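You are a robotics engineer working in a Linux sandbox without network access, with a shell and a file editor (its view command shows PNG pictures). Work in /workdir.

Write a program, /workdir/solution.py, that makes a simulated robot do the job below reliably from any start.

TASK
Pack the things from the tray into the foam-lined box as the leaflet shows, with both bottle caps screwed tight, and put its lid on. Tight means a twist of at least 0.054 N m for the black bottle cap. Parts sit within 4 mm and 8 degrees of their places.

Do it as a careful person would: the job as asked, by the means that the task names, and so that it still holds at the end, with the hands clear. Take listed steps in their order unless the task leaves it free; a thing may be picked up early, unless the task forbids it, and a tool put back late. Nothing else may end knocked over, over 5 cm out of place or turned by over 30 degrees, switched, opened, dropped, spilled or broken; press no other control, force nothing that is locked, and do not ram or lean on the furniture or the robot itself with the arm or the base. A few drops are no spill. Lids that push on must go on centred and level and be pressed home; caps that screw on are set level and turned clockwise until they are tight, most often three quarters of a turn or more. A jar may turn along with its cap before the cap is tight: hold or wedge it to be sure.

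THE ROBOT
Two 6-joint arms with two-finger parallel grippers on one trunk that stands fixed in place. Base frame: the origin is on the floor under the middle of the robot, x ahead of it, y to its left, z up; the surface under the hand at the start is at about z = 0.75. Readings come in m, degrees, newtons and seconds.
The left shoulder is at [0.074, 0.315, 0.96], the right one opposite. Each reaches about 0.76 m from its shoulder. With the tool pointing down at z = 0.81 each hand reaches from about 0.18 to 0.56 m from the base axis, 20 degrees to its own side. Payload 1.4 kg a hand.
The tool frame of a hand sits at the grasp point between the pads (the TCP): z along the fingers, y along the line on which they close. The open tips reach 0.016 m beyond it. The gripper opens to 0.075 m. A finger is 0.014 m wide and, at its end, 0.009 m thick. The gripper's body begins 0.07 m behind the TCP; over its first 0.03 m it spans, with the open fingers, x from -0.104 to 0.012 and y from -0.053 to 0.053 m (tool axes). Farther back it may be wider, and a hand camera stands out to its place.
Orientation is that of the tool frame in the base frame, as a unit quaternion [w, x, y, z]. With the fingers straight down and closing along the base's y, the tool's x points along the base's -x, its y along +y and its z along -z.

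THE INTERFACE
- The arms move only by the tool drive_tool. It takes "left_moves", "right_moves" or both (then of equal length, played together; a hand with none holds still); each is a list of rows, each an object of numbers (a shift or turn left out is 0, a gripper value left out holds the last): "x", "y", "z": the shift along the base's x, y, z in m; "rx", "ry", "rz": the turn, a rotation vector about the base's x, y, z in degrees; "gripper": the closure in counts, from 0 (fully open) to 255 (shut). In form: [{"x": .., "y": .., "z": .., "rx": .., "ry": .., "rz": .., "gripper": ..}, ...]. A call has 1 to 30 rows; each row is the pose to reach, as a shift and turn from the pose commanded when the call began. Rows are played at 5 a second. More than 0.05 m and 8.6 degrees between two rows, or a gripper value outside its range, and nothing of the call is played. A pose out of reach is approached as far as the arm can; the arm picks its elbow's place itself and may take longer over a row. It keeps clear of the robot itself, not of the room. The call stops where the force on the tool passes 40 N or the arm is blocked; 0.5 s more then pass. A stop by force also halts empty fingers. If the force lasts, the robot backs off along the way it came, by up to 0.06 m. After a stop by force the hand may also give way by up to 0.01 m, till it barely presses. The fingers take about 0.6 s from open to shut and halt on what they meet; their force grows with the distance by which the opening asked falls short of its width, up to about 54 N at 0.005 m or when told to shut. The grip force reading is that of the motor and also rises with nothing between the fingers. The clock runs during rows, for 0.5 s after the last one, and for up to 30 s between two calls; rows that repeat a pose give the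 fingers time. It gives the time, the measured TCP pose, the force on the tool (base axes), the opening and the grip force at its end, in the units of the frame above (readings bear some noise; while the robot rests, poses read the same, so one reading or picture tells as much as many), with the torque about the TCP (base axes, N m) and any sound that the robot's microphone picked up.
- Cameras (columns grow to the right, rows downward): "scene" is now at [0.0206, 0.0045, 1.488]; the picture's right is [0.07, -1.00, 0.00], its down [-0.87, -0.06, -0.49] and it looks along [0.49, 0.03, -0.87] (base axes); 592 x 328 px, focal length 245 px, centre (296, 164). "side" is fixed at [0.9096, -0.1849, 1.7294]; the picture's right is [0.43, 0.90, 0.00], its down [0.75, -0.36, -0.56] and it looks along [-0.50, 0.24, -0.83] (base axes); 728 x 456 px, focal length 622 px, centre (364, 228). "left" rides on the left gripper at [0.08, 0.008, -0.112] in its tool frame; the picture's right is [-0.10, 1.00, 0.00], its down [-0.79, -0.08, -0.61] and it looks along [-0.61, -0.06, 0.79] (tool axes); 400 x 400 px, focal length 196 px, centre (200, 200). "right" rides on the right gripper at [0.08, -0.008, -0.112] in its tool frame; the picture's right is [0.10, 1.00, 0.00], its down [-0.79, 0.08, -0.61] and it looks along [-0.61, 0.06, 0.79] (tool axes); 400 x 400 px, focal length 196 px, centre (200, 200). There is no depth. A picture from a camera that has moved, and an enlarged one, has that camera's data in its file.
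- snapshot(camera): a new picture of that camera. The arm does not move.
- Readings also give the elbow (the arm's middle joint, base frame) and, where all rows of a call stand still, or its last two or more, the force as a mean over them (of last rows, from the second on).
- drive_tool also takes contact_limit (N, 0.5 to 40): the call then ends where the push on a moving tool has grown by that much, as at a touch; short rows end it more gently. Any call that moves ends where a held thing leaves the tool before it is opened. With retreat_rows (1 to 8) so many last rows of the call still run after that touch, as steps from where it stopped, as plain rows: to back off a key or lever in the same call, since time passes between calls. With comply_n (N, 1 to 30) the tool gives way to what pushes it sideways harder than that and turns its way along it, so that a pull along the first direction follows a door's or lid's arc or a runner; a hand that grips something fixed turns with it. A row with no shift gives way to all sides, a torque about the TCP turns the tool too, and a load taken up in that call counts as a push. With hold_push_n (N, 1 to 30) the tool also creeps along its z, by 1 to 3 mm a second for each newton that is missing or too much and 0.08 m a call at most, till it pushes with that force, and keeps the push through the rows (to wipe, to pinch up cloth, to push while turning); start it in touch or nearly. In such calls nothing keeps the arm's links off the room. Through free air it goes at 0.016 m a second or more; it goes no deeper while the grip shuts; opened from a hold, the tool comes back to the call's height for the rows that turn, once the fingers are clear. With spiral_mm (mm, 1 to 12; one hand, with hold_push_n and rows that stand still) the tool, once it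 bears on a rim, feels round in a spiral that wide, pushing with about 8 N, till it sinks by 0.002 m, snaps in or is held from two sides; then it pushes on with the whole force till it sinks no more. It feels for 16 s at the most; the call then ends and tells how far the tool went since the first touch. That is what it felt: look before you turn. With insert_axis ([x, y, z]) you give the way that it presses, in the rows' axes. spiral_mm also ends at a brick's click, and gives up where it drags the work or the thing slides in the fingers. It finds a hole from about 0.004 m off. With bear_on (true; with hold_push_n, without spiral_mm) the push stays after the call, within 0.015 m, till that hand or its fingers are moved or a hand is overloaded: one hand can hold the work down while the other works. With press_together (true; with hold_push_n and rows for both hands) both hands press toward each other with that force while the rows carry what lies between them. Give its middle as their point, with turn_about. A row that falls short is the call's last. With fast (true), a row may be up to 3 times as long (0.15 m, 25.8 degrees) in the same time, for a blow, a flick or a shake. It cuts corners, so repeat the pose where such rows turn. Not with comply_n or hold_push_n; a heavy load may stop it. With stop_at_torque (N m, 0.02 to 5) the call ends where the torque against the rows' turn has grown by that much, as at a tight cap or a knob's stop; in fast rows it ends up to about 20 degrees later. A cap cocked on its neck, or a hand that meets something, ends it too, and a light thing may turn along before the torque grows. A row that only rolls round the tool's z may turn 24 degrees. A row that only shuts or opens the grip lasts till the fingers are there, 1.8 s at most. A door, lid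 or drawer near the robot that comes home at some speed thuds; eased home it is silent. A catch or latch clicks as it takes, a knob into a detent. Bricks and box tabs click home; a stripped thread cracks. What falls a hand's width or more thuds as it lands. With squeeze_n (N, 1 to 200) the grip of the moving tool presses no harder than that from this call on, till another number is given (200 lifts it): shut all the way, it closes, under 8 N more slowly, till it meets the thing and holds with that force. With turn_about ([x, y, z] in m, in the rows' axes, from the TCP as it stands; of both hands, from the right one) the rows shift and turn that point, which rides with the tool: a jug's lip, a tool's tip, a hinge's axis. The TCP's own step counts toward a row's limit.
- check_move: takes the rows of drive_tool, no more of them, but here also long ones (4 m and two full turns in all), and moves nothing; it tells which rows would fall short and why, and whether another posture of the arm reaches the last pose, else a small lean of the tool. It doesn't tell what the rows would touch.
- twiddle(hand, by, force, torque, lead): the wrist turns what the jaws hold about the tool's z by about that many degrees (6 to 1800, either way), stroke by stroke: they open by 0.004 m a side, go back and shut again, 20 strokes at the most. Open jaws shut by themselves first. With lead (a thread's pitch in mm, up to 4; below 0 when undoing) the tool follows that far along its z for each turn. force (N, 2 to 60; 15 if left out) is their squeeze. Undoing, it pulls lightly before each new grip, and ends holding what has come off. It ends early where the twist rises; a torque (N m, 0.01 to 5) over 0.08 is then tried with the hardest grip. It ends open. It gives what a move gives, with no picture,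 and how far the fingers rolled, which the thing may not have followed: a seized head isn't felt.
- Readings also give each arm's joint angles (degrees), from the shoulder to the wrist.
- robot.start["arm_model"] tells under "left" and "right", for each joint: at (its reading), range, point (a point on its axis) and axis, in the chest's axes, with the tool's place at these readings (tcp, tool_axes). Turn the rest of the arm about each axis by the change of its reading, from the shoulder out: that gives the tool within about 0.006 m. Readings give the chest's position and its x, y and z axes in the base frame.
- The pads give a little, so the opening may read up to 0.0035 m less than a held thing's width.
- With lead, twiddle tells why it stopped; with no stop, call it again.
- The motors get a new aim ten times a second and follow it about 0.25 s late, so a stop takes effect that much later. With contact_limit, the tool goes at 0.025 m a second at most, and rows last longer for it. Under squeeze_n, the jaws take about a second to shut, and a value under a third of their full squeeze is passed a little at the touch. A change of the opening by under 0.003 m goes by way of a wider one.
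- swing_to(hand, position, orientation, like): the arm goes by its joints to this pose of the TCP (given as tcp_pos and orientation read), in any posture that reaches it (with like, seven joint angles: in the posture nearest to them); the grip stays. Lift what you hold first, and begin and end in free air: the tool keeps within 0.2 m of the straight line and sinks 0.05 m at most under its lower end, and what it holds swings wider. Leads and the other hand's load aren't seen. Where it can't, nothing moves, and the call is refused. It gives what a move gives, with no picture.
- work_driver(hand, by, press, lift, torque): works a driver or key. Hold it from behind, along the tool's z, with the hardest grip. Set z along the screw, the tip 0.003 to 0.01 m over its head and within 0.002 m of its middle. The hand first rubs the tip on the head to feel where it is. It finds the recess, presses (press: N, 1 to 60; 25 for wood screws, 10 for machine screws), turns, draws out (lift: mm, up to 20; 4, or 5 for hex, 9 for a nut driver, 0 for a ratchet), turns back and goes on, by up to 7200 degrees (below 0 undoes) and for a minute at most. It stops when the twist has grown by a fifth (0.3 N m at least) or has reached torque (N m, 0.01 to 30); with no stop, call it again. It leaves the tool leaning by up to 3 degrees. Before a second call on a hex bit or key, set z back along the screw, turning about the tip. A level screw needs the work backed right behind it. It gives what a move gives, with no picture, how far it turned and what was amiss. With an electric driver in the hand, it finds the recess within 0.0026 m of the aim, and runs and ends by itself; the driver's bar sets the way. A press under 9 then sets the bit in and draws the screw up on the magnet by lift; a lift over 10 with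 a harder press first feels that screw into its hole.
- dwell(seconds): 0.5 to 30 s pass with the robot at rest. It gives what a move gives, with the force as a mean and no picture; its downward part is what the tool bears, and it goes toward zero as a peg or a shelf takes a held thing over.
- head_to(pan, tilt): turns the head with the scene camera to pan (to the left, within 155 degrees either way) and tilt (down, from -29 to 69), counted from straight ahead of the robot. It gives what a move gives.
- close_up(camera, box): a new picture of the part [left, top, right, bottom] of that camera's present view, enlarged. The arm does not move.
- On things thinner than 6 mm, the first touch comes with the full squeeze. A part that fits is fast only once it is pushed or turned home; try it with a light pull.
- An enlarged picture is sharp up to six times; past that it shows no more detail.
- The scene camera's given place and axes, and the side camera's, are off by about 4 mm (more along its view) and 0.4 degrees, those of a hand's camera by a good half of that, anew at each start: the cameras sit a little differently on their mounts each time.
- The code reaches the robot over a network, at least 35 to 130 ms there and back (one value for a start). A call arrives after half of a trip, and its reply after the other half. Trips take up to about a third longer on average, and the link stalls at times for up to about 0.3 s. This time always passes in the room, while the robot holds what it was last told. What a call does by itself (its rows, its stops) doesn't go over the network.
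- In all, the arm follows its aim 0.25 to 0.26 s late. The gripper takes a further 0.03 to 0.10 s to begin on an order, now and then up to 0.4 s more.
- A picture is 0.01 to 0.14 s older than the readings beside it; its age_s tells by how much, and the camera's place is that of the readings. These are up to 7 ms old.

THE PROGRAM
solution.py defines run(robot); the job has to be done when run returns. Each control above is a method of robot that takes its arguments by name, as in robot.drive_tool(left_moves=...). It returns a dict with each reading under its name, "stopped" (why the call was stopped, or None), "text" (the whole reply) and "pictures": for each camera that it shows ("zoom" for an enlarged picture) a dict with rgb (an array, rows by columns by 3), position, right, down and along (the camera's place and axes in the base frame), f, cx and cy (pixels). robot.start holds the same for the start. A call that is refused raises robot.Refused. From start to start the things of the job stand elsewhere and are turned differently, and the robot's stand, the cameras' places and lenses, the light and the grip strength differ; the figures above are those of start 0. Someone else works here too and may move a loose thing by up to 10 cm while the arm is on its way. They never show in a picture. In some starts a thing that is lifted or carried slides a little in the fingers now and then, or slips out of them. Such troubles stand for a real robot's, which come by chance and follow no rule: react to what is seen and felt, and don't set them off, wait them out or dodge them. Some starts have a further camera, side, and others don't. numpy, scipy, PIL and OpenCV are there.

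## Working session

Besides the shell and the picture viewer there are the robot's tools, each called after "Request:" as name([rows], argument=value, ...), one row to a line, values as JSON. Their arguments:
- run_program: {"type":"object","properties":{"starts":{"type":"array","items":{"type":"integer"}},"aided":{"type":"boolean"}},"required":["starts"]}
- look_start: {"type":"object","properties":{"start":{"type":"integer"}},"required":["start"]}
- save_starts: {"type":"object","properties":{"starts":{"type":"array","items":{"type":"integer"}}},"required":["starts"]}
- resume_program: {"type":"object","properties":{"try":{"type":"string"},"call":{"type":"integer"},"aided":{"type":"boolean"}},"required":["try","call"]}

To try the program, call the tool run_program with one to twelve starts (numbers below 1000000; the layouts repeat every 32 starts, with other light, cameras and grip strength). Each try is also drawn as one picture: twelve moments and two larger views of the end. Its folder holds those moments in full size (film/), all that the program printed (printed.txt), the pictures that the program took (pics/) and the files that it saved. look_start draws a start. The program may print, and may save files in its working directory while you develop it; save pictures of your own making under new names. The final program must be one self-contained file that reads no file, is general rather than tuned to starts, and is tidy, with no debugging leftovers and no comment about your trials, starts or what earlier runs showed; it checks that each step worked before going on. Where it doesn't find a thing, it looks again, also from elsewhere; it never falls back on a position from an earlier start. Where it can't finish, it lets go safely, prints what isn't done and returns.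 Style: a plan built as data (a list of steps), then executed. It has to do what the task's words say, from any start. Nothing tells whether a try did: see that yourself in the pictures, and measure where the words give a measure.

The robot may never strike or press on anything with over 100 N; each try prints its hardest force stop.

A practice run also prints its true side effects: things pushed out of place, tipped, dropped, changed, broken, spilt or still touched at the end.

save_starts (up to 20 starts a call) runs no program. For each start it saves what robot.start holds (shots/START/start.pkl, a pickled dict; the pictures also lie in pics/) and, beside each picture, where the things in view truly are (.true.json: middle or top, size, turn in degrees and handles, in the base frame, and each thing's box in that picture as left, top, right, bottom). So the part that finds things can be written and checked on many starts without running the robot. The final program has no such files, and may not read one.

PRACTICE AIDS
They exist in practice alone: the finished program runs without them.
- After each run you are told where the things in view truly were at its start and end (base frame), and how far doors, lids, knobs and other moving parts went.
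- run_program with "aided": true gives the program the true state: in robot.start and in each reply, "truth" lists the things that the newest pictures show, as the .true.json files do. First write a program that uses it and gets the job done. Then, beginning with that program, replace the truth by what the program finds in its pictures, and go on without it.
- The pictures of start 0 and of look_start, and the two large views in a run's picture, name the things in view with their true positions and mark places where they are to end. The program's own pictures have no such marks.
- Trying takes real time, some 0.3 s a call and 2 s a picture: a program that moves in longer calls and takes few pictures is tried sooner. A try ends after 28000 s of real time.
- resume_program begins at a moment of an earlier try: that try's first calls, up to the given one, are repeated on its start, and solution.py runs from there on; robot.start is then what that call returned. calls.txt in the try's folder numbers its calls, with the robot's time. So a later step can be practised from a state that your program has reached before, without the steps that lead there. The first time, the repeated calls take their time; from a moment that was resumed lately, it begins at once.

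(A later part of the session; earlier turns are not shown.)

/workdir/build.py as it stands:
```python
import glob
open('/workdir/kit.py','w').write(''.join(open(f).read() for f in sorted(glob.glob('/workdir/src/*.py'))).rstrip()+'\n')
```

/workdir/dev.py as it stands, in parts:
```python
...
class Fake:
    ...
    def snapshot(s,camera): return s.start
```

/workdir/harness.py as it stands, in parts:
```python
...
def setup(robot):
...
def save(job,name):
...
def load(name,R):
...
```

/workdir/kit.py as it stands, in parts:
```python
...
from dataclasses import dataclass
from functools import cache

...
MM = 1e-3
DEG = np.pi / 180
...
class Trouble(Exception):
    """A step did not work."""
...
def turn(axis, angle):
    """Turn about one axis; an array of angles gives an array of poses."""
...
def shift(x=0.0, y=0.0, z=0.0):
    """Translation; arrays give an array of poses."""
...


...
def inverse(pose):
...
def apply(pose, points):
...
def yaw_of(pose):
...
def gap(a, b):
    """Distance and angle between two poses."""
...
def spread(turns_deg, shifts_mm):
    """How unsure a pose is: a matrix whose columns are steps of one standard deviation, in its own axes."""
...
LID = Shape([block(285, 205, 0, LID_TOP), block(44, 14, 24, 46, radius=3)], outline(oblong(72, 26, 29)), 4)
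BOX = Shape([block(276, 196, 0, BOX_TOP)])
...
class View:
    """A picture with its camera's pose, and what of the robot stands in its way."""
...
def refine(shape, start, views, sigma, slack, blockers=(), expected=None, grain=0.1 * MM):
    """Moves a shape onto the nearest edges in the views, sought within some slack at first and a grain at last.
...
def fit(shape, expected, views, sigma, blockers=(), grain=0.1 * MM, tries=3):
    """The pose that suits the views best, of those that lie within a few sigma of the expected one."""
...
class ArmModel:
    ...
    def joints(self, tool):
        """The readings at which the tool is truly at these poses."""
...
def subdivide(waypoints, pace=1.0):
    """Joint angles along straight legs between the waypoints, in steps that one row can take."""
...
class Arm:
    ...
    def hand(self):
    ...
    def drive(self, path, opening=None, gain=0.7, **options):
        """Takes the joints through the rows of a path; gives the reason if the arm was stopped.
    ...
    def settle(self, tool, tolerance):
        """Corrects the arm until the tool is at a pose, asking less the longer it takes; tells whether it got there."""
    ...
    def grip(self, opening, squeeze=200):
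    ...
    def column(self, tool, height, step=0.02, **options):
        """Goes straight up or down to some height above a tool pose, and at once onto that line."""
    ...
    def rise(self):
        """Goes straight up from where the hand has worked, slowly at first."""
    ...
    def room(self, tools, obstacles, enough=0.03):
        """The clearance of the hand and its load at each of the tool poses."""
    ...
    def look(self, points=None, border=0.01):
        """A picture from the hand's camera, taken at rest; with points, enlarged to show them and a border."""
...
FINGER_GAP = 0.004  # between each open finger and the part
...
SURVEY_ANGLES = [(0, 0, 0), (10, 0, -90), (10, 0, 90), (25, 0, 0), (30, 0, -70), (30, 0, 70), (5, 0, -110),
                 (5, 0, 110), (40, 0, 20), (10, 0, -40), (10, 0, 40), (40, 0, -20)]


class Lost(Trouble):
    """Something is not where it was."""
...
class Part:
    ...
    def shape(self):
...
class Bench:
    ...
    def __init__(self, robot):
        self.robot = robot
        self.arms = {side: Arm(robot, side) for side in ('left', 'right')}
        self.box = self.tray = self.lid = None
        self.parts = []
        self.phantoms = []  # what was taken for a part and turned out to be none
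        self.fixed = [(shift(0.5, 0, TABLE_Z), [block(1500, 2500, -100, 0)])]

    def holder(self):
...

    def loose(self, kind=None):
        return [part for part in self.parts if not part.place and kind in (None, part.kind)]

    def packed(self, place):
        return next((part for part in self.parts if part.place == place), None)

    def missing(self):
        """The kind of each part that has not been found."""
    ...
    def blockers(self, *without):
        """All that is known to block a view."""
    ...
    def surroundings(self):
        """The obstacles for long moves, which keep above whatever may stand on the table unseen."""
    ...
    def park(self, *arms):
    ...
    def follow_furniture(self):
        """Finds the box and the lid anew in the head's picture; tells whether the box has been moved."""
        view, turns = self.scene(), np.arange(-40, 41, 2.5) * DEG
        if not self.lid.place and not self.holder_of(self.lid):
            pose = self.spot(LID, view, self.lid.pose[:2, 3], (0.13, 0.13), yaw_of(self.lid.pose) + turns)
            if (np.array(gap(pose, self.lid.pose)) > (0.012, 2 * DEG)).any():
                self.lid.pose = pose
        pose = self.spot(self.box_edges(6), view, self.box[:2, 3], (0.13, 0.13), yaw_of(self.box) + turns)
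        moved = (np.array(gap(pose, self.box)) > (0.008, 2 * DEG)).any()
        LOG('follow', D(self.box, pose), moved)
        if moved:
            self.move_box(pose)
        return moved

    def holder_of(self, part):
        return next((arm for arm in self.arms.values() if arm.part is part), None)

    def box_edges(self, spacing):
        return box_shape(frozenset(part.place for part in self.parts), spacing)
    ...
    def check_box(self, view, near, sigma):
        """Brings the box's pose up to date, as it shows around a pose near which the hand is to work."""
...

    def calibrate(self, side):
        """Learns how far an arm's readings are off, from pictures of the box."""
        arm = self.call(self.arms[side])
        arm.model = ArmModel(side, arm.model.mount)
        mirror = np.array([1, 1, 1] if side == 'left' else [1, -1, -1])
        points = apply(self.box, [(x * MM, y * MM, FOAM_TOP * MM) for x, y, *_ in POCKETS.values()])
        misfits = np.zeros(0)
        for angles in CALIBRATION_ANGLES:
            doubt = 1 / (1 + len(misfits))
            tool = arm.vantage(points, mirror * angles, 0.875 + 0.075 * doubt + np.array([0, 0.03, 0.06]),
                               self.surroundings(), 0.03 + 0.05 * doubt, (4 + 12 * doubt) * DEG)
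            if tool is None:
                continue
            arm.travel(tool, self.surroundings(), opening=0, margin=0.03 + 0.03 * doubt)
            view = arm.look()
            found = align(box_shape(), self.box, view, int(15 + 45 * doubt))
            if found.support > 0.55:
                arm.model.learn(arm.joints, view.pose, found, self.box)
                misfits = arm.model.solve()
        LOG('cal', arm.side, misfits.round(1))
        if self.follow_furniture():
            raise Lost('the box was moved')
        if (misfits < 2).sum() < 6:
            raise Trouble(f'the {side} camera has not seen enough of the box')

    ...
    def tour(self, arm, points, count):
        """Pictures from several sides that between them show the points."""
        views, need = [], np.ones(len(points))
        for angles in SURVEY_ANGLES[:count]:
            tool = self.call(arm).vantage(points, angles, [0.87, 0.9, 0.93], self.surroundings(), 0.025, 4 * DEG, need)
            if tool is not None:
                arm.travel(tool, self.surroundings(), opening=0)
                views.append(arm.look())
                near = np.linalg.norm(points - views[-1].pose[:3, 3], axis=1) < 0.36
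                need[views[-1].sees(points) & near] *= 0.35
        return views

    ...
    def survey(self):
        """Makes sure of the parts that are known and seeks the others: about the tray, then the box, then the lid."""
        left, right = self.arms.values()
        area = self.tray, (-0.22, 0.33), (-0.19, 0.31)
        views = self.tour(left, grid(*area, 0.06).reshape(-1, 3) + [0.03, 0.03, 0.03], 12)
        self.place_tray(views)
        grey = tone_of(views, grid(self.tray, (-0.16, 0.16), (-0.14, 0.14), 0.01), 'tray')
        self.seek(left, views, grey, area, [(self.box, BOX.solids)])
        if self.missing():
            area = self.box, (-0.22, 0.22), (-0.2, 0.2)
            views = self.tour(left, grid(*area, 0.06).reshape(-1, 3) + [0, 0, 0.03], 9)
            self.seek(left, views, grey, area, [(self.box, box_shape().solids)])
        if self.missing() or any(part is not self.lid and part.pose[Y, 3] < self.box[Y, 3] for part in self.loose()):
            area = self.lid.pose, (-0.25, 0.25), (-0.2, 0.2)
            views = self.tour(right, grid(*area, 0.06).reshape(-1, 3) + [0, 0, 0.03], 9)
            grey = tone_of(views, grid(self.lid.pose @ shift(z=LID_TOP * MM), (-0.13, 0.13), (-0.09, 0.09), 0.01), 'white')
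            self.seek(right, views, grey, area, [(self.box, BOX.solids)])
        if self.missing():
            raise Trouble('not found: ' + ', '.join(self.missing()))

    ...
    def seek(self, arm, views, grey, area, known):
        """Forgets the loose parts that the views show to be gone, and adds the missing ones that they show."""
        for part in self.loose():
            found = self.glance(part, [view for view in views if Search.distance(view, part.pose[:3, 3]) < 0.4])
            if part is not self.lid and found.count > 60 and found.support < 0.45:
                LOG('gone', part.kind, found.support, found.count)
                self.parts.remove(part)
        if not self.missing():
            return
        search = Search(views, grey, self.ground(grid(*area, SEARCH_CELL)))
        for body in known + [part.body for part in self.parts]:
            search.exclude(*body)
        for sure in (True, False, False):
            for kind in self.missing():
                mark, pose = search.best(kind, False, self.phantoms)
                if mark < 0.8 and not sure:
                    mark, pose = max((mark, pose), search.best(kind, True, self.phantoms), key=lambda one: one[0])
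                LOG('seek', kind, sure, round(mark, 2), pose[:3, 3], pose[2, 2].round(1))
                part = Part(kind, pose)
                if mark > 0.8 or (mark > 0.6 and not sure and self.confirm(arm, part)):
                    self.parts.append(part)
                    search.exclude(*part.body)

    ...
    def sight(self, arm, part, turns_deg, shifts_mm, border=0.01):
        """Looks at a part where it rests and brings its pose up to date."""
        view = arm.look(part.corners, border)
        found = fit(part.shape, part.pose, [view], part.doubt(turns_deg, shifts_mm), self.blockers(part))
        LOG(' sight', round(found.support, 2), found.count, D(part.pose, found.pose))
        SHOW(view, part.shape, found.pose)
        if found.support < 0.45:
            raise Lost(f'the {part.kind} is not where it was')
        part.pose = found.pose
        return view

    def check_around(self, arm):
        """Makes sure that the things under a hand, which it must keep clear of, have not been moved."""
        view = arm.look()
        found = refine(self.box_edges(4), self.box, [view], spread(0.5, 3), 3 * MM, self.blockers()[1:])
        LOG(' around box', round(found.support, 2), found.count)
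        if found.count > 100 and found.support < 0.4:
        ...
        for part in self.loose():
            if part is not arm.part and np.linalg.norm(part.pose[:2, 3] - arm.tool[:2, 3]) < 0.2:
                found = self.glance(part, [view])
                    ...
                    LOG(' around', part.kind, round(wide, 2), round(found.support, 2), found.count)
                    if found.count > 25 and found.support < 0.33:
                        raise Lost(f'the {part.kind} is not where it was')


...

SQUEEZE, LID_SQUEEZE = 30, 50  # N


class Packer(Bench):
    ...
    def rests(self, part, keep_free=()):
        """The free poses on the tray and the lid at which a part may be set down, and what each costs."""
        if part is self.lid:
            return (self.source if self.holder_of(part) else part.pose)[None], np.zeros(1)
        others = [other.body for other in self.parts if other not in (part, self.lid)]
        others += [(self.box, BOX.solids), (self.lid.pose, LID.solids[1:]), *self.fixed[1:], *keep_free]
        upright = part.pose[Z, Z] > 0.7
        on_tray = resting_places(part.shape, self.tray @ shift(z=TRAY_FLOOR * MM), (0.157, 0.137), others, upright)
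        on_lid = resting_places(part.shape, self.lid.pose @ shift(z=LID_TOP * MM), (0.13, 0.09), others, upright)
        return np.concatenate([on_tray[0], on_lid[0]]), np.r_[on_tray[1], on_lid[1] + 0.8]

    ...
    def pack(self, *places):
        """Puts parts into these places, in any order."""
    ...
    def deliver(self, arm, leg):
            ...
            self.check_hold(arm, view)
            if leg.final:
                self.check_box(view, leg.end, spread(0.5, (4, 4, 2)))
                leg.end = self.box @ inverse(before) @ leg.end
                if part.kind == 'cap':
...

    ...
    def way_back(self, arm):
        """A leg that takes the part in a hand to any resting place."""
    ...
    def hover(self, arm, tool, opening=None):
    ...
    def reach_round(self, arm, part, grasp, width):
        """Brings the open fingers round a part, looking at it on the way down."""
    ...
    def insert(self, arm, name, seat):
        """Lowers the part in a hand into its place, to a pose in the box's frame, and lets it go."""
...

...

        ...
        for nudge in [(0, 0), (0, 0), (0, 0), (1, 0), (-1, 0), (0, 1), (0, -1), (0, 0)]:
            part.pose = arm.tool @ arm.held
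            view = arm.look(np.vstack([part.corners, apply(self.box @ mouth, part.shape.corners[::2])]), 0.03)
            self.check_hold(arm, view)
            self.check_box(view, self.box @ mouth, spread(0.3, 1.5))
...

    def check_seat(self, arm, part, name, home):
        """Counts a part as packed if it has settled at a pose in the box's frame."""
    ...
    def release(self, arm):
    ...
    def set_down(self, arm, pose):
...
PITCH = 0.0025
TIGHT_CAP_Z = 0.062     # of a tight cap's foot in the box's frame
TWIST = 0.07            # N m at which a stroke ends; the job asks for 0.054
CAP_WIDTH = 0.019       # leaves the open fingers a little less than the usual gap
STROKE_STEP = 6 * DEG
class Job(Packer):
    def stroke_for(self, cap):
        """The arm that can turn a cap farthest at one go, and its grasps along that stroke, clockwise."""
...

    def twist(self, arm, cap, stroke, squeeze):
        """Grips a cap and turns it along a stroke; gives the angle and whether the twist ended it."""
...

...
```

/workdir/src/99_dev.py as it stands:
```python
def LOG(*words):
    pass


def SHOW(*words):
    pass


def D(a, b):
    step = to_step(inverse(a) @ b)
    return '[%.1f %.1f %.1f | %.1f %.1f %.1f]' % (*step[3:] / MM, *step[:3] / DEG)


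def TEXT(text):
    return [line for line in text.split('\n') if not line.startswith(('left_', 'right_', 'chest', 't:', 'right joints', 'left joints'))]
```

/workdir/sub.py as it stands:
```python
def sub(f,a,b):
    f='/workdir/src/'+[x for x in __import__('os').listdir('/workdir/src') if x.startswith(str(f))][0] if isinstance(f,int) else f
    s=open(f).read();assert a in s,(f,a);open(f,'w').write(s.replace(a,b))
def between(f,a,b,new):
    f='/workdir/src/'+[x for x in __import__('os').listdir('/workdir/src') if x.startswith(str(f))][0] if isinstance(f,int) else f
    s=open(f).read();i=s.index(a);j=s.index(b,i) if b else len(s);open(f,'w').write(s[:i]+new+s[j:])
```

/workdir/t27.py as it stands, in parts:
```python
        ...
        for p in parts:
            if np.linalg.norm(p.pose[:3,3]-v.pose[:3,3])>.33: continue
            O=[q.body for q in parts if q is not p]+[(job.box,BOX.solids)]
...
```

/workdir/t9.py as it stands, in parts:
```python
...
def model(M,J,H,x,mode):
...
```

View /workdir/v/a.png

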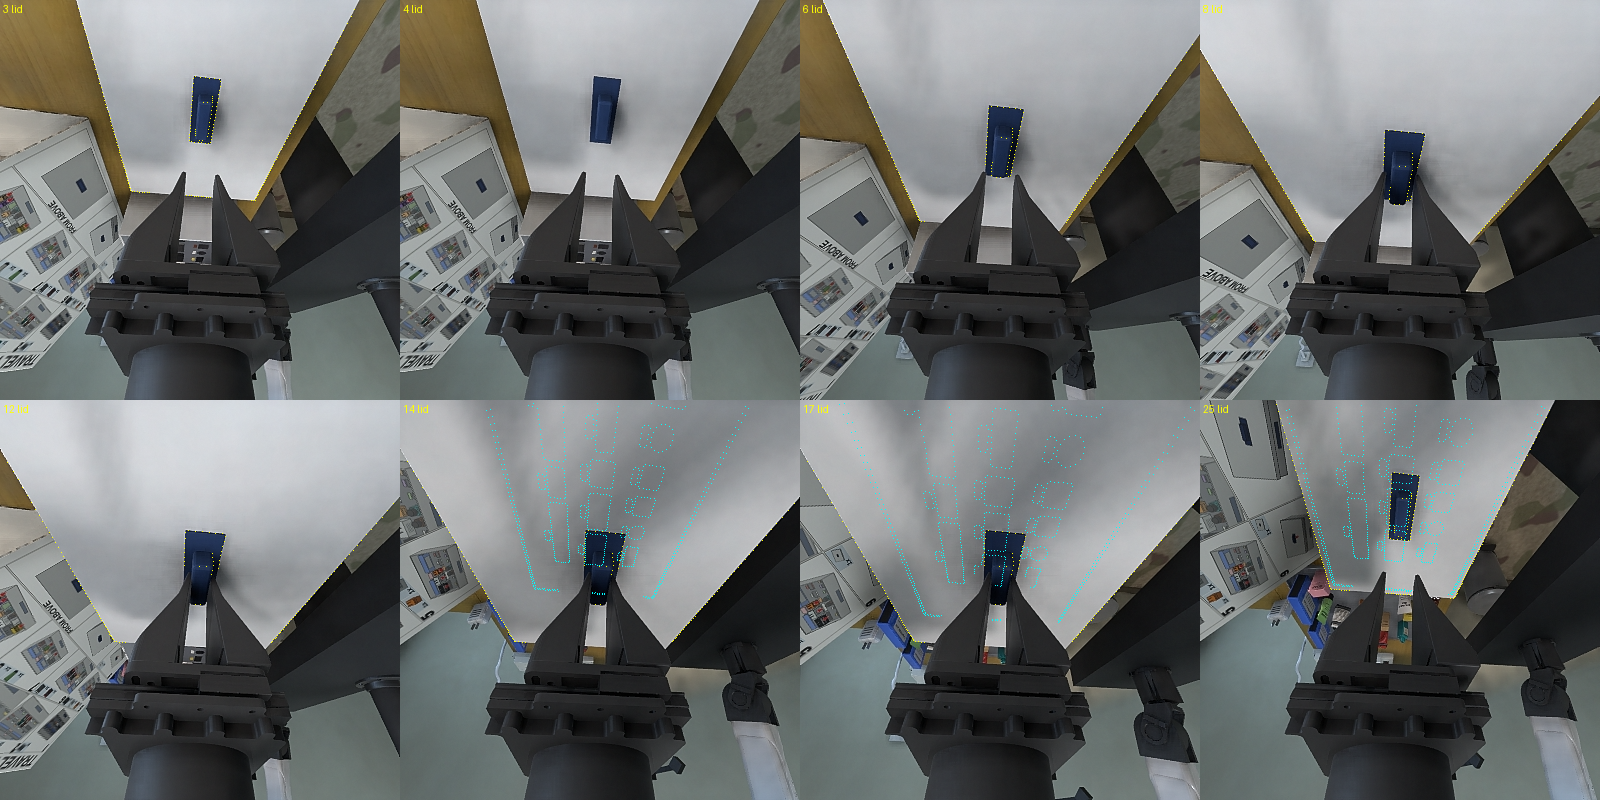

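View /workdir/runs/023_start64/film.png

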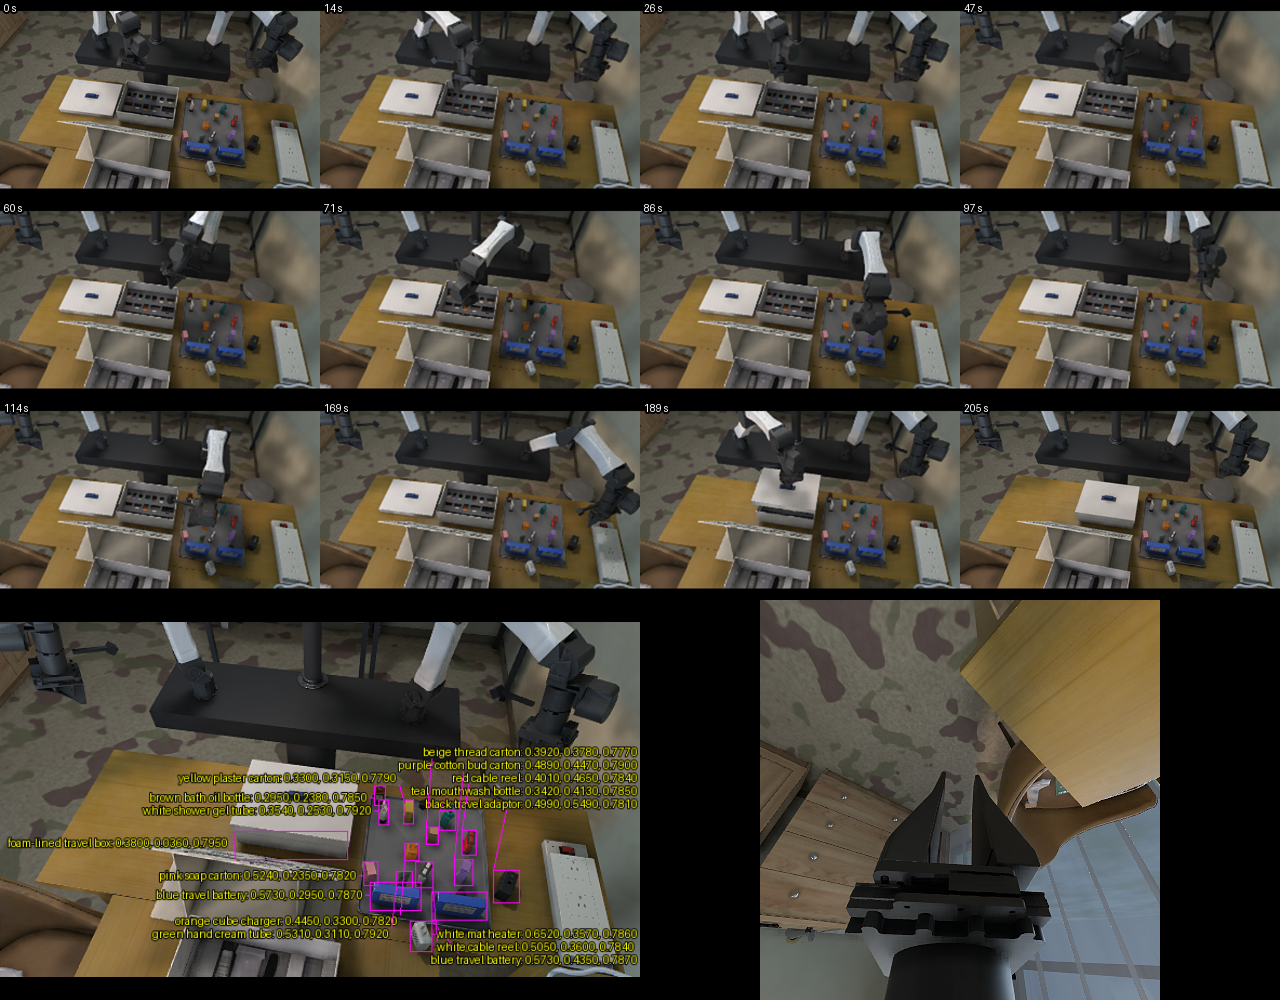

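```bash
cd /workdir; cat > e2.py <<'E'
from sub import *
# ---- bench
sub(70,"""        self.phantoms = []  # what was taken for a part and turned out to be none
""","""        self.phantoms = []  # what was taken for a part and turned out to be none
        self.surveys = 0
""")
between(70,"    def loose(self","    def packed(",'''    def loose(self, kind=None):
        """The parts that are neither packed nor held."""
        return [part for part in self.parts if not part.place and not self.holder_of(part) and kind in (None, part.kind)]

''')
sub(70,"""    def holder_of(self, part):
        return next((arm for arm in self.arms.values() if arm.part is part), None)

""","")
sub(70,"""    def loose(self, kind=None):""","""    def holder_of(self, part):
        return next((arm for arm in self.arms.values() if arm.part is part), None)

    def loose(self, kind=None):""")
sub(70,"""        if not self.lid.place and not self.holder_of(self.lid):
""","""        if self.loose('lid'):
""")
sub(70,"""        for angles in SURVEY_ANGLES[:count]:
            tool = self.call""","""        for angles in np.array(SURVEY_ANGLES[:count]) + SURVEY_CHANGES[self.surveys % len(SURVEY_CHANGES)]:
            tool = self.call""")
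sub(70,"""                views.append(arm.look())
                near =""","""                views.append(arm.look())
                views[-1].blockers += [(arm.tool @ arm.held, arm.part.shape.solids)] if arm.part else []
                near =""")
sub(70,"""(10, 0, 40), (40, 0, -20)]
""","""(10, 0, 40), (40, 0, -20)]
SURVEY_CHANGES = [(0, 0, 0), (5, 12, -15), (8, -12, 15)]  # so that each survey looks from elsewhere than the last
""")
sub(70,"""        if self.missing():
            raise Trouble('not found: ' + ', '.join(self.missing()))
""","""        self.surveys, self.phantoms = self.surveys + 1, []
        if self.missing():
            raise Trouble('not found: ' + ', '.join(self.missing()))
""")
sub(70,"""        for body in known + [part.body for part in self.parts]:
""","""        for body in known + [part.body for part in self.parts if not self.holder_of(part)]:
""")
sub(70,"""        if found.support < 0.45:
            raise Lost(f'the {part.kind} is not where it was')
        part.pose = found.pose
        return view
""","""        if found.support < 0.45:
            self.forget(part)
            raise Lost(f'the {part.kind} is not where it was')
        part.pose = found.pose

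    def forget(self, part):
        \"\"\"Leaves a part to be sought anew.\"\"\"
        if part is not self.lid and not part.place:
            self.parts.remove(part)
""")
sub(70,"""            if part is not self.lid and found.count > 60 and found.support < 0.45:
                LOG('gone', part.kind, found.support, found.count)
                self.parts.remove(part)
""","""            if found.count > 60 and found.support < 0.45:
                LOG('gone', part.kind, found.support, found.count)
                self.forget(part)
""")
sub(70,"""            if part is not arm.part and np.linalg""","""            if np.linalg""")
sub(70,"""                    if found.count > 25 and found.support < 0.33:
""","""                    if found.count > 25 and found.support < 0.33:
                        self.forget(part)
""")
sub(70,"""    def calibrate(self, side):""","""    def watch_box(self, arm):
        \"\"\"Makes sure from the head's picture that the box, which the lid hides from the hand, has not been moved.\"\"\"
        view = View(self.robot.snapshot(camera='scene')['pictures']['scene'], blockers=[(arm.tool, arm.hand())])
        found = fit(BOX, self.box, [view], spread((0, 0, 0.5), (2, 2, 1)), self.blockers()[1:])
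        other = fit(self.box_edges(3), self.box, [view], spread((0, 0, 0.5), (2, 2, 1)), self.blockers()[1:])
        LOG(' watch', round(found.support, 2), found.count, D(self.box, found.pose), round(other.support, 2), other.count, D(self.box, other.pose))
        if other.count > 25 and other.support < 0.3:
            raise Lost('the box is not where it was')

    def calibrate(self, side):""")
# ---- packer
sub(75,"""            if leg.final:
                self.check_box(view, leg.end, spread(0.5, (4, 4, 2)))
""","""            if leg.final and part is self.lid:
                self.watch_box(arm)
            elif leg.final:
                self.check_box(view, leg.end, spread(0.5, (4, 4, 2)))
""")
sub(75,"""        part.pose = arm.tool @ arm.held
        self.release(arm)
        self.check_seat(""","""        if part is self.lid:
            arm.column(self.box @ seat @ inverse(arm.held), -LID_PRESS, 0.004, gain=0)
            LOG(' pressed', D(self.box @ seat, arm.tool @ arm.held), arm.force, TEXT(arm.text))
            arm.column(self.box @ seat @ inverse(arm.held), 0, gain=0)
        part.pose = arm.tool @ arm.held
        self.release(arm)
        self.check_seat(""")
sub(75,"SQUEEZE, LID_SQUEEZE = 30, 50  # N\n","SQUEEZE, LID_SQUEEZE = 30, 50  # N\nLID_PRESS = 0.018               # how far the hand is sent past the lid's seat; the soft arm makes that about 9 N\n")
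sub(75,"""        if found.support < 0.45:
            raise Lost(f'the {part.kind} is not in its place')
        distance, angle = gap(self.box @ home, found.pose)
        if distance < 0.0035 and angle < 6 * DEG:
            part.pose, part.place = self.box @ home, name
""","""        if found.support < 0.45:
            self.forget(part)
            raise Lost(f'the {part.kind} is not in its place')
        distance, angle = gap(self.box @ home, found.pose)
        if part is self.lid:
            part.place = name if abs(part.corners - apply(self.box @ home, LID.corners))[:, Z].max() < 0.003 else None
        elif distance < 0.0035 and angle < 6 * DEG:
            part.pose, part.place = self.box @ home, name
""")
between(80,"    def twist(self",None,'''    def twist(self, arm, cap, stroke, squeeze, **options):
        """Grips a cap, turns it along a stroke and goes back open; gives the clockwise angle and why it ended."""
        arm.settle(cap.pose @ stroke[0], 0.001)
        arm.grip(0, squeeze)
        if arm.empty:
            cap.place = None
            self.forget(cap)
            raise Lost('the cap is not on its bottle')
        start, angles = arm.tool, -np.unwrap(yaw_of(stroke @ inverse(stroke[0])))
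        path = arm.model.joints(shift(z=-0.0015 - PITCH * angles / (2 * np.pi)) @ cap.pose @ stroke)
        stopped = arm.drive(subdivide([arm.joints, *path[1:], path[-1]]), gain=0, **options)
        reached = np.linalg.norm(path - arm.joints, axis=1).argmin()
        LOG(' twist', round(angles[reached] / DEG), (stopped or '')[:45], D(start, arm.tool), arm.torque, arm.force, arm.opening, [t for t in TEXT(arm.text) if 'stopped' not in t])
        if stopped:
            centre = shift(*cap.pose[:3, 3])
            eased = centre @ turn(Z, 4 * DEG) @ inverse(centre) @ arm.tool
            arm.drive(subdivide([arm.joints, arm.model.joints(eased)]), gain=0)
        arm.grip(CAP_WIDTH + 2 * FINGER_GAP)
        cap.turned += angles[reached]
        cap.pose[Z, 3] = self.box[Z, 3] + max(CAP_Z - PITCH * max(cap.turned, 0) / (2 * np.pi), TIGHT_CAP_Z)
        arm.drive(subdivide([arm.joints, *arm.model.joints(cap.pose @ stroke[reached::-1])]))
        return angles[reached], stopped

    def screw_on(self, name):
        """Sets a cap on its bottle and turns it until two strokes in a row end at the twist that makes it tight.

        The light grip slips before the thread can be harmed. A cap that jams early is undone, to be set on anew.
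        """
        self.pack(name)
        cap, stalls = self.packed(name), 0
        arm, stroke = self.stroke_for(cap)
        LOG('screw', arm.side, len(stroke) * STROKE_STEP / DEG, np.arccos(-stroke[0][2, 2].clip(-1, 1)) / DEG)
        self.reach_round(arm, cap, stroke[0], CAP_WIDTH)
        for _ in range(4 + int(8 * np.pi / (len(stroke) * STROKE_STEP))):
            angle, stopped = self.twist(arm, cap, stroke, CAP_SQUEEZE + max(cap.turned - 4 * np.pi, 0), stop_at_torque=TWIST)
            if stopped and 'torque' not in stopped:
                raise Trouble(f'the hand was stopped at the cap: {stopped}')
            stalls = 0 if not stopped else stalls + 1 if angle < 40 * DEG else 1
            if stalls == 2:
                break
        jammed = stalls < 2 or cap.turned < LEAST_TURN
        if jammed or not self.sits_down(arm, cap):
            self.unscrew(arm, cap, stroke)
            raise Trouble(f'the {name} did not get tight')

    def sits_down(self, arm, cap):
        """Whether a cap shows level, and as far down on its bottle as a tight one."""
        arm.rise()
        view = arm.look(cap.corners, 0.06)
        self.check_box(view, cap.pose, spread((0.3, 0.3, 3), (3, 3, 1)))
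        found = fit(cap.shape, cap.pose, [view], spread(2, (0.7, 0.7, 3)), self.blockers(cap))
        LOG(' screwed', round(cap.turned / DEG), round(found.support, 2), D(cap.pose, found.pose), (inverse(self.box) @ found.pose)[:3, 3] / MM)
        SHOW(view, cap.shape, found.pose)
        return found.support > 0.45 and found.pose[Z, 3] < self.box[Z, 3] + CAP_Z - 0.0005 and found.pose[Z, Z] > np.cos(6 * DEG)

    def unscrew(self, arm, cap, stroke):
        self.reach_round(arm, cap, stroke[-1], CAP_WIDTH)
        cap.turned = min(cap.turned, 4 * np.pi)
        for _ in range(2 + int(cap.turned / (len(stroke) * STROKE_STEP))):
            self.twist(arm, cap, stroke[::-1], 2 * CAP_SQUEEZE)
        cap.place, cap.turned = None, 0

    def inspect(self):
        """Makes sure, before the lid hides them, that the parts are still in their places."""
        arm, parts = self.arms['right'], [part for part in self.parts if part.place]
        views = self.tour(arm, np.array([apply(part.pose, part.shape.middle)[0] for part in parts]), 4)
        for view in views:
            self.check_box(view, self.box, spread(0.3, 2))
        for part in parts:
            found = refine(part.shape, part.pose, views, spread(2, 1.5), 2 * MM, self.blockers(part))
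            LOG(' inspect', part.place, round(found.support, 2), found.count, D(part.pose, found.pose))

    def clear_hands(self):
        """Gives up a part that has slipped out, and takes the hands up from between things."""
        for arm in self.arms.values():
            if arm.part and arm.empty:
                self.forget(arm.part)
                arm.part = None
            if arm.room(arm.tool, self.surroundings())[0] < 0.005:
                arm.rise()

    def recover(self):
        """Finds out anew where things are, after a trouble."""
        self.clear_hands()
        moved = self.box is not None and self.follow_furniture()
        if self.surveys and (self.missing() or not moved and not self.holder_of(self.lid)):
            self.survey()

    def put_back(self):
        """Sets down what a hand still holds."""
        if arm := self.holder():
            end = self.way_back(arm).end
            self.hover(arm, end @ inverse(arm.held))
            self.set_down(arm, end)


# ---------------------------------------------------------------- the plan

TRIES = 6
PLAN = [  # what each step is for, its method and the arguments
    ('find the box, the tray and the lid', Job.find_furniture, ()),
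    ('calibrate the right arm', Job.calibrate, ('right',)),
    ('calibrate the left arm', Job.calibrate, ('left',)),
    ('find the parts', Job.survey, ()),
    ('pack the bottles', Job.pack, ('teal bottle', 'brown bottle')),
    ("screw on the teal bottle's cap", Job.screw_on, ('teal cap',)),
    ("screw on the brown bottle's cap", Job.screw_on, ('brown cap',)),
    ('pack the soap and the batteries', Job.pack, ('soap', 'left battery', 'right battery')),
    ('pack the plugs', Job.pack, ('charger', 'adaptor', 'heater')),
    ('pack the reels', Job.pack, ('red reel', 'white reel')),
    ('pack the tubes', Job.pack, ('green tube', 'white tube')),
    ('pack the cartons', Job.pack, ('thread', 'plasters', 'cotton buds')),
    ('check the box', Job.inspect, ()),
    ('put the lid on', Job.pack, ('lid',)),
    ('take the hands away', Job.park, ())]


def attempt(job, title, *actions):
    """Carries out some actions; tells whether they worked."""
    try:
        for action in actions:
            action()
    except (Trouble, job.robot.Refused, ValueError) as trouble:
        print(f'Trouble in "{title}": {trouble}')
        LOG('TROUBLE', title, repr(trouble), WHERE(trouble))
        return False
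    return True


def run(robot):
    job = Job(robot)
    for number, (title, method, arguments) in enumerate(PLAN):
        step = partial(method, job, *arguments)
        if not (attempt(job, title, step) or any(attempt(job, title, job.recover, step) for _ in range(TRIES))):
            for action in (job.clear_hands, job.put_back, job.park):
                attempt(job, 'let go', action)
            print('Not done:', '; '.join(title for title, *_ in PLAN[number:]))
            return
    print('The box is packed and closed.')


''')
sub(80,"""TIGHT_CAP_Z = 0.062     # of a tight cap's foot in the box's frame
""","""CAP_Z, TIGHT_CAP_Z = 0.066, 0.062   # of a cap's foot in the box's frame, when it is set on and when it is tight
LEAST_TURN = 240 * DEG
CAP_SQUEEZE = 12        # N
""")
sub(10,"from functools import cache","from functools import cache, partial")
open('/workdir/src/99_dev.py','a').write('''

def WHERE(trouble):
    import traceback
    return '<'.join(f'{f.name}:{f.lineno}' for f in traceback.extract_tb(trouble.__traceback__)[::-1][:5])
''')
E
python e2.py; python build.py; grep -n "loose(" src/*.py
cat > solution.py <<'E'
import sys
sys.path.insert(0,'/workdir')
from harness import *
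def run(robot):
    R,LOG=setup(robot)
    try:
        job=load('/workdir/runs/017_start64/job1.pkl',R);R.tag='cap';job.surveys=1
        job.screw_on('teal cap')
        save(job,'job2.pkl');LOG('saved',2)
        cap=job.packed('teal cap');arm,stroke=job.stroke_for(cap)
        job.reach_round(arm,cap,stroke[0],CAP_WIDTH)
        for sq in (12,16,20,25,30,40,54,54):
            LOG(sq);job.twist(arm,cap,stroke[:9],sq)
        arm.rise()
        job.pack('lid')
        job.park()
    except Exception:
        LOG(traceback.format_exc()[-700:])
E
```

```text
src/70_job.py:67:    def loose(self, kind=None):
src/70_job.py:134:        if self.loose('lid'):
src/70_job.py:232:        if self.missing() or any(part is not self.lid and part.pose[Y, 3] < self.box[Y, 3] for part in self.loose()):
src/70_job.py:252:        for part in self.loose():
src/70_job.py:315:        for part in self.loose():
src/75_work.py:77:            options = [(part, (place, ()), self.plan(part, place)) for part in self.loose(PLACES[place].kind)]
src/75_work.py:82:            for part in self.loose(PLACES[place].kind):
src/75_work.py:90:        near = sorted(set(self.loose()) - {part, self.lid}, key=lambda other: gap(other.pose, part.pose)[0])
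```

Request:
resume_program(try="017_start64", call=129)

```text
start 64: the program ran to its end; ended at 488 s after 176 calls; force stops 0; side effects: kit lid is still touched; picture: runs/024_start64/film.png
truly, at the start (base frame, m): foam-lined travel box middle [0.38, 0.036, 0.795], turned -90.0 degrees; brown bath oil bottle middle [0.295, 0.238, 0.785], turned 89.0 degrees; teal mouthwash bottle middle [0.342, 0.413, 0.785], turned 140.0 degrees; blue travel battery middle [0.573, 0.435, 0.787], turned -90.0 degrees; blue travel battery middle [0.573, 0.295, 0.787], turned -90.0 degrees; pink soap carton middle [0.524, 0.235, 0.782], turned -162.0 degrees; black travel adaptor middle [0.499, 0.549, 0.781], turned 159.0 degrees; white mat heater middle [0.652, 0.357, 0.786], turned -157.0 degrees; orange cube charger middle [0.445, 0.33, 0.782], turned -90.0 degrees; white cable reel middle [0.505, 0.36, 0.784], turned -24.0 degrees; red cable reel middle [0.401, 0.465, 0.784], turned -5.0 degrees; white shower gel tube middle [0.354, 0.253, 0.792], turned -157.0 degrees; green hand cream tube middle [0.531, 0.311, 0.792], turned -69.0 degrees; yellow plaster carton middle [0.33, 0.315, 0.779], turned -179.0 degrees; purple cotton bud carton middle [0.489, 0.447, 0.79], turned -107.0 degrees; beige thread carton middle [0.392, 0.378, 0.777], turned -1.0 degrees
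truly, at the end (base frame, m): foam-lined travel box middle [0.384, 0.019, 0.795], turned -114.0 degrees; brown bath oil bottle middle [0.341, 0.058, 0.791], turned -114.0 degrees; teal mouthwash bottle middle [0.326, 0.024, 0.791], turned 66.0 degrees; blue travel battery middle [0.573, 0.435, 0.787], turned -90.0 degrees; blue travel battery middle [0.573, 0.295, 0.787], turned -90.0 degrees; pink soap carton middle [0.524, 0.235, 0.782], turned -162.0 degrees; black travel adaptor middle [0.499, 0.549, 0.781], turned 159.0 degrees; white mat heater middle [0.652, 0.357, 0.786], turned -157.0 degrees; orange cube charger middle [0.445, 0.33, 0.782], turned -90.0 degrees; white cable reel middle [0.505, 0.36, 0.784], turned -24.0 degrees; red cable reel middle [0.401, 0.465, 0.784], turned -5.0 degrees; white shower gel tube middle [0.354, 0.253, 0.792], turned -157.0 degrees; green hand cream tube middle [0.531, 0.311, 0.792], turned -69.0 degrees; yellow plaster carton middle [0.33, 0.315, 0.779], turned -179.0 degrees; purple cotton bud carton middle [0.489, 0.447, 0.79], turned -107.0 degrees; beige thread carton middle [0.392, 0.378, 0.777], turned -1.0 degrees
```

```bash
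cd /workdir; grep -n -A200 "screw left" runs/024_start64/log.txt | cut -c1-230
```

```text
19:[22 263s 9c] screw left 192.0 0.0
20-[24 269s 9c]  sight 0.79 71 [0.0 0.9 -0.2 | -0.0 0.0 -0.0]
21-[25 269s 9c]  around box 0.92 748
22-[27 271s 9c]  sight 0.74 71 [-0.2 0.2 0.1 | -0.0 -0.0 -0.0]
23-[28 273s 9c]  down [0.0 0.5 -0.6 | 0.2 -0.1 0.0] [ 0.9 -1.5  0.3]
24-[31 284s 9c]  twist 186  [-0.8 -0.2 1.1 | -0.5 -0.0 -174.4] [ 0.   -0.03  0.02] [ 0.5 -1.4  0.9] 0.0199 []
25-[40 306s 10c]  twist 186  [0.3 0.7 1.3 | -0.6 -0.5 -174.7] [0.   0.02 0.  ] [-0.2 -0.5  1.3] 0.0202 []
26-[46 326s 10c]  twist 186  [-1.6 0.3 1.2 | 0.3 -0.4 -175.0] [-0.02  0.    0.07] [ 0.5 -0.6  0.2] 0.0201 []
27-[52 337s 10c]  twist 0 stopped in row 3 (left hand): the torque grew [-0.0 -1.5 -0.1 | -0.1 -0.1 2.2] [ 0.05  0.   -0.02] [ 1.7 -1.4  1.2] 0.02 []
28-[58 343s 10c]  twist 12 stopped in row 3 (left hand): the torque grew [0.1 0.5 0.2 | -0.4 -0.1 10.5] [0.02 0.02 0.01] [ 0.5 -0.8  1.5] 0.02 []
29-[64 349s 10c]  box 0.87 375 [0.6 1.3 0.1 | -0.1 -0.0 -0.2]
30-[64 349s 10c]  screwed 570 0.81 [0.2 -0.6 0.8 | 1.2 0.6 -0.1] [ 19.319 -54.361  62.709]
31-[64 349s 10c] saved 2
32-[66 351s 11c]  sight 0.81 58 [-0.0 -1.3 -0.0 | 0.0 -0.0 -0.0]
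33-[67 351s 11c]  around box 0.91 737
34-[69 353s 11c]  sight 0.77 58 [-0.8 -0.4 0.5 | 0.0 -0.0 0.0]
35-[70 355s 11c]  down [-0.7 0.7 -0.6 | -0.1 -0.2 0.2] [0.1 0.3 0.2]
36-[70 355s 11c] 12
37-[74 360s 11c]  twist 48  [-1.1 0.5 0.3 | -0.0 0.2 46.9] [-0.01  0.02  0.18] [-0.8  1.4  0.7] 0.02 []
38-[76 363s 11c] 16
39-[78 367s 11c]  twist 48  [-1.4 -0.2 0.1 | -0.1 0.4 46.7] [0.01 0.04 0.15] [ 0.  -1.1  0. ] 0.0201 []
40-[80 370s 11c] 20
41-[85 376s 11c]  twist 48  [-0.2 1.0 1.0 | -0.4 0.2 46.9] [-0.03 -0.01  0.16] [-1.1  1.4  0.9] 0.0198 []
42-[87 380s 11c] 25
43-[92 386s 11c]  twist 48  [-0.8 1.0 0.6 | -0.7 0.1 46.4] [-0.03  0.    0.28] [ 0.8 -0.8 -0.2] 0.0198 []
44-[94 390s 11c] 30
45-[97 395s 11c]  twist 48  [-0.4 0.5 0.4 | -0.4 0.3 46.9] [ 0.02 -0.04  0.23] [0.8 0.3 0.1] 0.0194 []
46-[99 398s 11c] 40
47-[102 403s 11c]  twist 48  [-0.9 1.4 0.2 | -0.7 0.5 46.4] [-0.06 -0.02  0.22] [-1.3  0.5  0.5] 0.0199 []
48-[104 406s 11c] 54
49-[106 410s 11c]  twist 48  [-2.8 3.4 -0.1 | -1.3 0.5 45.3] [0.08 0.02 0.47] [ 1.1  0.  -0.6] 0.0197 []
50-[108 413s 11c] 54
51-[110 416s 11c]  twist 48  [-1.8 5.6 0.4 | -1.4 0.7 45.0] [-0.02 -0.04  0.43] [-3.2  1.8  0.5] 0.0197 []
52-[114 423s 12c] lid lid right final cost 2.4 slant 15 tilt 0 [ 3.623  0.    50.523] [ 0. -1.  0.]
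53-[117 432s 12c]  sight 0.98 200 [9.9 -2.5 -0.5 | 0.1 0.1 -1.3]
54-[118 432s 12c]  around box 0.91 2
55-[121 435s 12c]  sight 0.98 169 [0.5 -0.3 0.0 | -0.0 -0.0 -0.1]
56-[122 437s 12c]  down [0.7 1.3 -0.9 | -0.1 -0.1 0.3] [0.1 0.2 0.2]
57-[124 437s 12c]  sight 0.97 140 [-0.2 0.6 0.4 | 0.2 -0.1 0.2]
58-[125 438s 12c]  grip 0.0133 0.014 [-0.0 -0.3 0.0 | 0.1 -0.0 0.1] [-0.3 -0.9  0.2]
59-[128 442s 12c]  hold 0.95 0.95 131 [-0.1 -0.2 0.1 | 0.0 0.0 0.4] [-0.1 -0.2 0.1 | 0.0 0.0 0.4]
60-[128 442s 12c]  opening 0.0133
61-[130 445s 13c]  hold 0.97 0.97 132 [-0.1 -0.3 0.2 | -0.1 0.0 0.3] [-0.1 -0.3 0.2 | -0.1 0.0 0.3]
62-[131 445s 13c]  watch 0.48 398 [-0.2 -2.4 0.3 | -0.0 -0.0 -0.2] 0.45 348 [2.0 -0.6 0.1 | -0.0 0.0 -0.1]
63-[134 448s 13c]  hold 0.96 0.96 131 [-0.1 -0.2 0.0 | 0.0 0.0 0.2] [-0.2 -0.2 0.0 | 0.0 0.0 0.2]
64-[134 448s 13c]  box 0.0 0 [0.0 0.0 0.0 | 0.0 -0.0 -0.0]
65-[134 448s 13c]  at [1.0 -0.6 11.1 | -0.0 -0.1 -0.2]
66-[138 452s 13c]  in [-1.0 0.6 -1.6 | 0.7 0.7 0.1] [1.2 2.1 9.9]
67-[140 453s 13c]  hold 0.96 0.96 133 [0.3 -0.7 0.0 | -0.7 -0.5 0.0] [0.3 -0.7 0.0 | -0.7 -0.5 0.0]
68-[140 453s 13c]  box 0.0 0 [0.0 0.0 0.0 | 0.0 -0.0 -0.0]
69-[140 453s 13c]  at [1.1 -1.5 9.0 | -0.4 -0.3 -0.1]
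70-[142 456s 13c]  in [-2.3 0.8 -1.8 | 0.9 1.0 0.2] [ 0.6 -0.4  9.5]
71-[144 457s 13c]  hold 0.96 0.96 132 [0.9 -1.0 0.1 | -1.1 -1.3 -0.1] [0.8 -1.0 0.1 | -1.1 -1.3 -0.1]
72-[144 457s 13c]  box 0.0 0 [0.0 0.0 0.0 | 0.0 -0.0 -0.0]
73-[144 457s 13c]  at [0.7 -1.8 10.0 | -0.1 -0.4 0.1]
74-[149 463s 13c]  in [-2.3 1.4 -1.8 | 0.8 1.1 -0.0] [ 1.8  1.  10. ]
75-[151 464s 13c]  hold 0.96 0.96 132 [1.5 -1.1 0.0 | -1.1 -2.1 -0.2] [1.4 -1.1 -0.0 | -1.2 -2.2 -0.2]
76-[151 464s 13c]  box 0.0 0 [0.0 0.0 0.0 | 0.0 -0.0 -0.0]
77-[151 464s 13c]  at [1.0 -1.3 4.5 | -0.3 -0.8 -0.1]
78-[157 470s 13c]  in [-1.3 0.2 -1.5 | 0.6 0.9 0.1] [ 2.3  0.3 10.6]
79-[159 471s 14c]  hold 0.85 0.96 130 [1.3 -0.5 0.7 | -1.0 -1.6 -1.4] [1.9 -1.1 0.1 | -1.2 -2.8 -0.3]
80-[159 471s 14c]  box 0.0 0 [0.0 0.0 0.0 | 0.0 -0.0 -0.0]
81-[159 471s 14c]  at [1.0 -0.6 7.6 | -0.0 -0.7 0.1]
82-[161 474s 14c]  in [-2.3 1.6 -1.9 | 1.0 1.1 0.0] [ 1.3 -0.1  9.4]
83-[163 475s 14c]  hold 0.96 0.96 132 [0.7 0.0 -0.1 | -0.0 -1.0 -0.0] [0.7 0.0 -0.1 | -0.0 -1.0 -0.0]
84-[163 475s 14c]  box 0.0 0 [0.0 0.0 0.0 | 0.0 -0.0 -0.0]
85-[163 475s 14c]  at [0.2 -1.4 10.6 | 0.2 -0.4 0.1]
86-[166 478s 14c]  in [-1.7 1.7 -1.7 | 0.6 0.7 0.4] [ 2.   1.  11.2]
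87-[168 480s 14c]  hold 0.96 0.96 131 [1.1 -0.0 -0.1 | -0.1 -1.6 -0.0] [1.1 0.0 -0.1 | -0.1 -1.6 -0.0]
88-[168 480s 14c]  box 0.0 0 [0.0 0.0 0.0 | 0.0 -0.0 -0.0]
89-[168 480s 14c]  at [2.3 -1.7 6.8 | -0.2 -0.7 0.1]
90-[171 483s 14c]  in [-1.4 0.1 -1.7 | 0.7 0.8 0.0] [ 2.2  0.1 11.6]
91-[173 484s 14c]  hold 0.96 0.97 130 [1.5 -0.0 -0.1 | -0.0 -2.1 0.0] [1.5 -0.0 -0.1 | -0.0 -2.2 0.0]
92-[173 484s 14c]  box 0.0 0 [0.0 0.0 0.0 | 0.0 -0.0 -0.0]
93-[173 484s 14c]  at [1.0 -1.6 7.2 | 0.1 -0.4 -0.0]
94-[175 487s 14c]  in [-1.2 0.6 -1.8 | 0.6 0.7 0.1] [ 1.   0.7 10.5]
95-[176 488s 14c] Traceback (most recent call last):
96-  File "solution.py", line 15, in run
97-    job.pack('lid')
98-    ~~~~~~~~^^^^^^^
99-  File "/workdir/kit.py", line 1692, in pack
100-    self.deliver(arm, leg)
101-    ~~~~~~~~~~~~^^^^^^^^^^
102-  File "/workdir/kit.py", line 1723, in deliver
103-    self.insert(arm, self.errand[0], inverse(self.box) @ leg.end)
104-    ~~~~~~~~~~~^^^^^^^^^^^^^^^^^^^^^^^^^^^^^^^^^^^^^^^^^^^^^^^^^^
105-  File "/workdir/kit.py", line 1825, in insert
106-    raise Trouble(f'the {part.kind} does not go into its place')
107-kit.Trouble: the lid does not go into its place
108-
```

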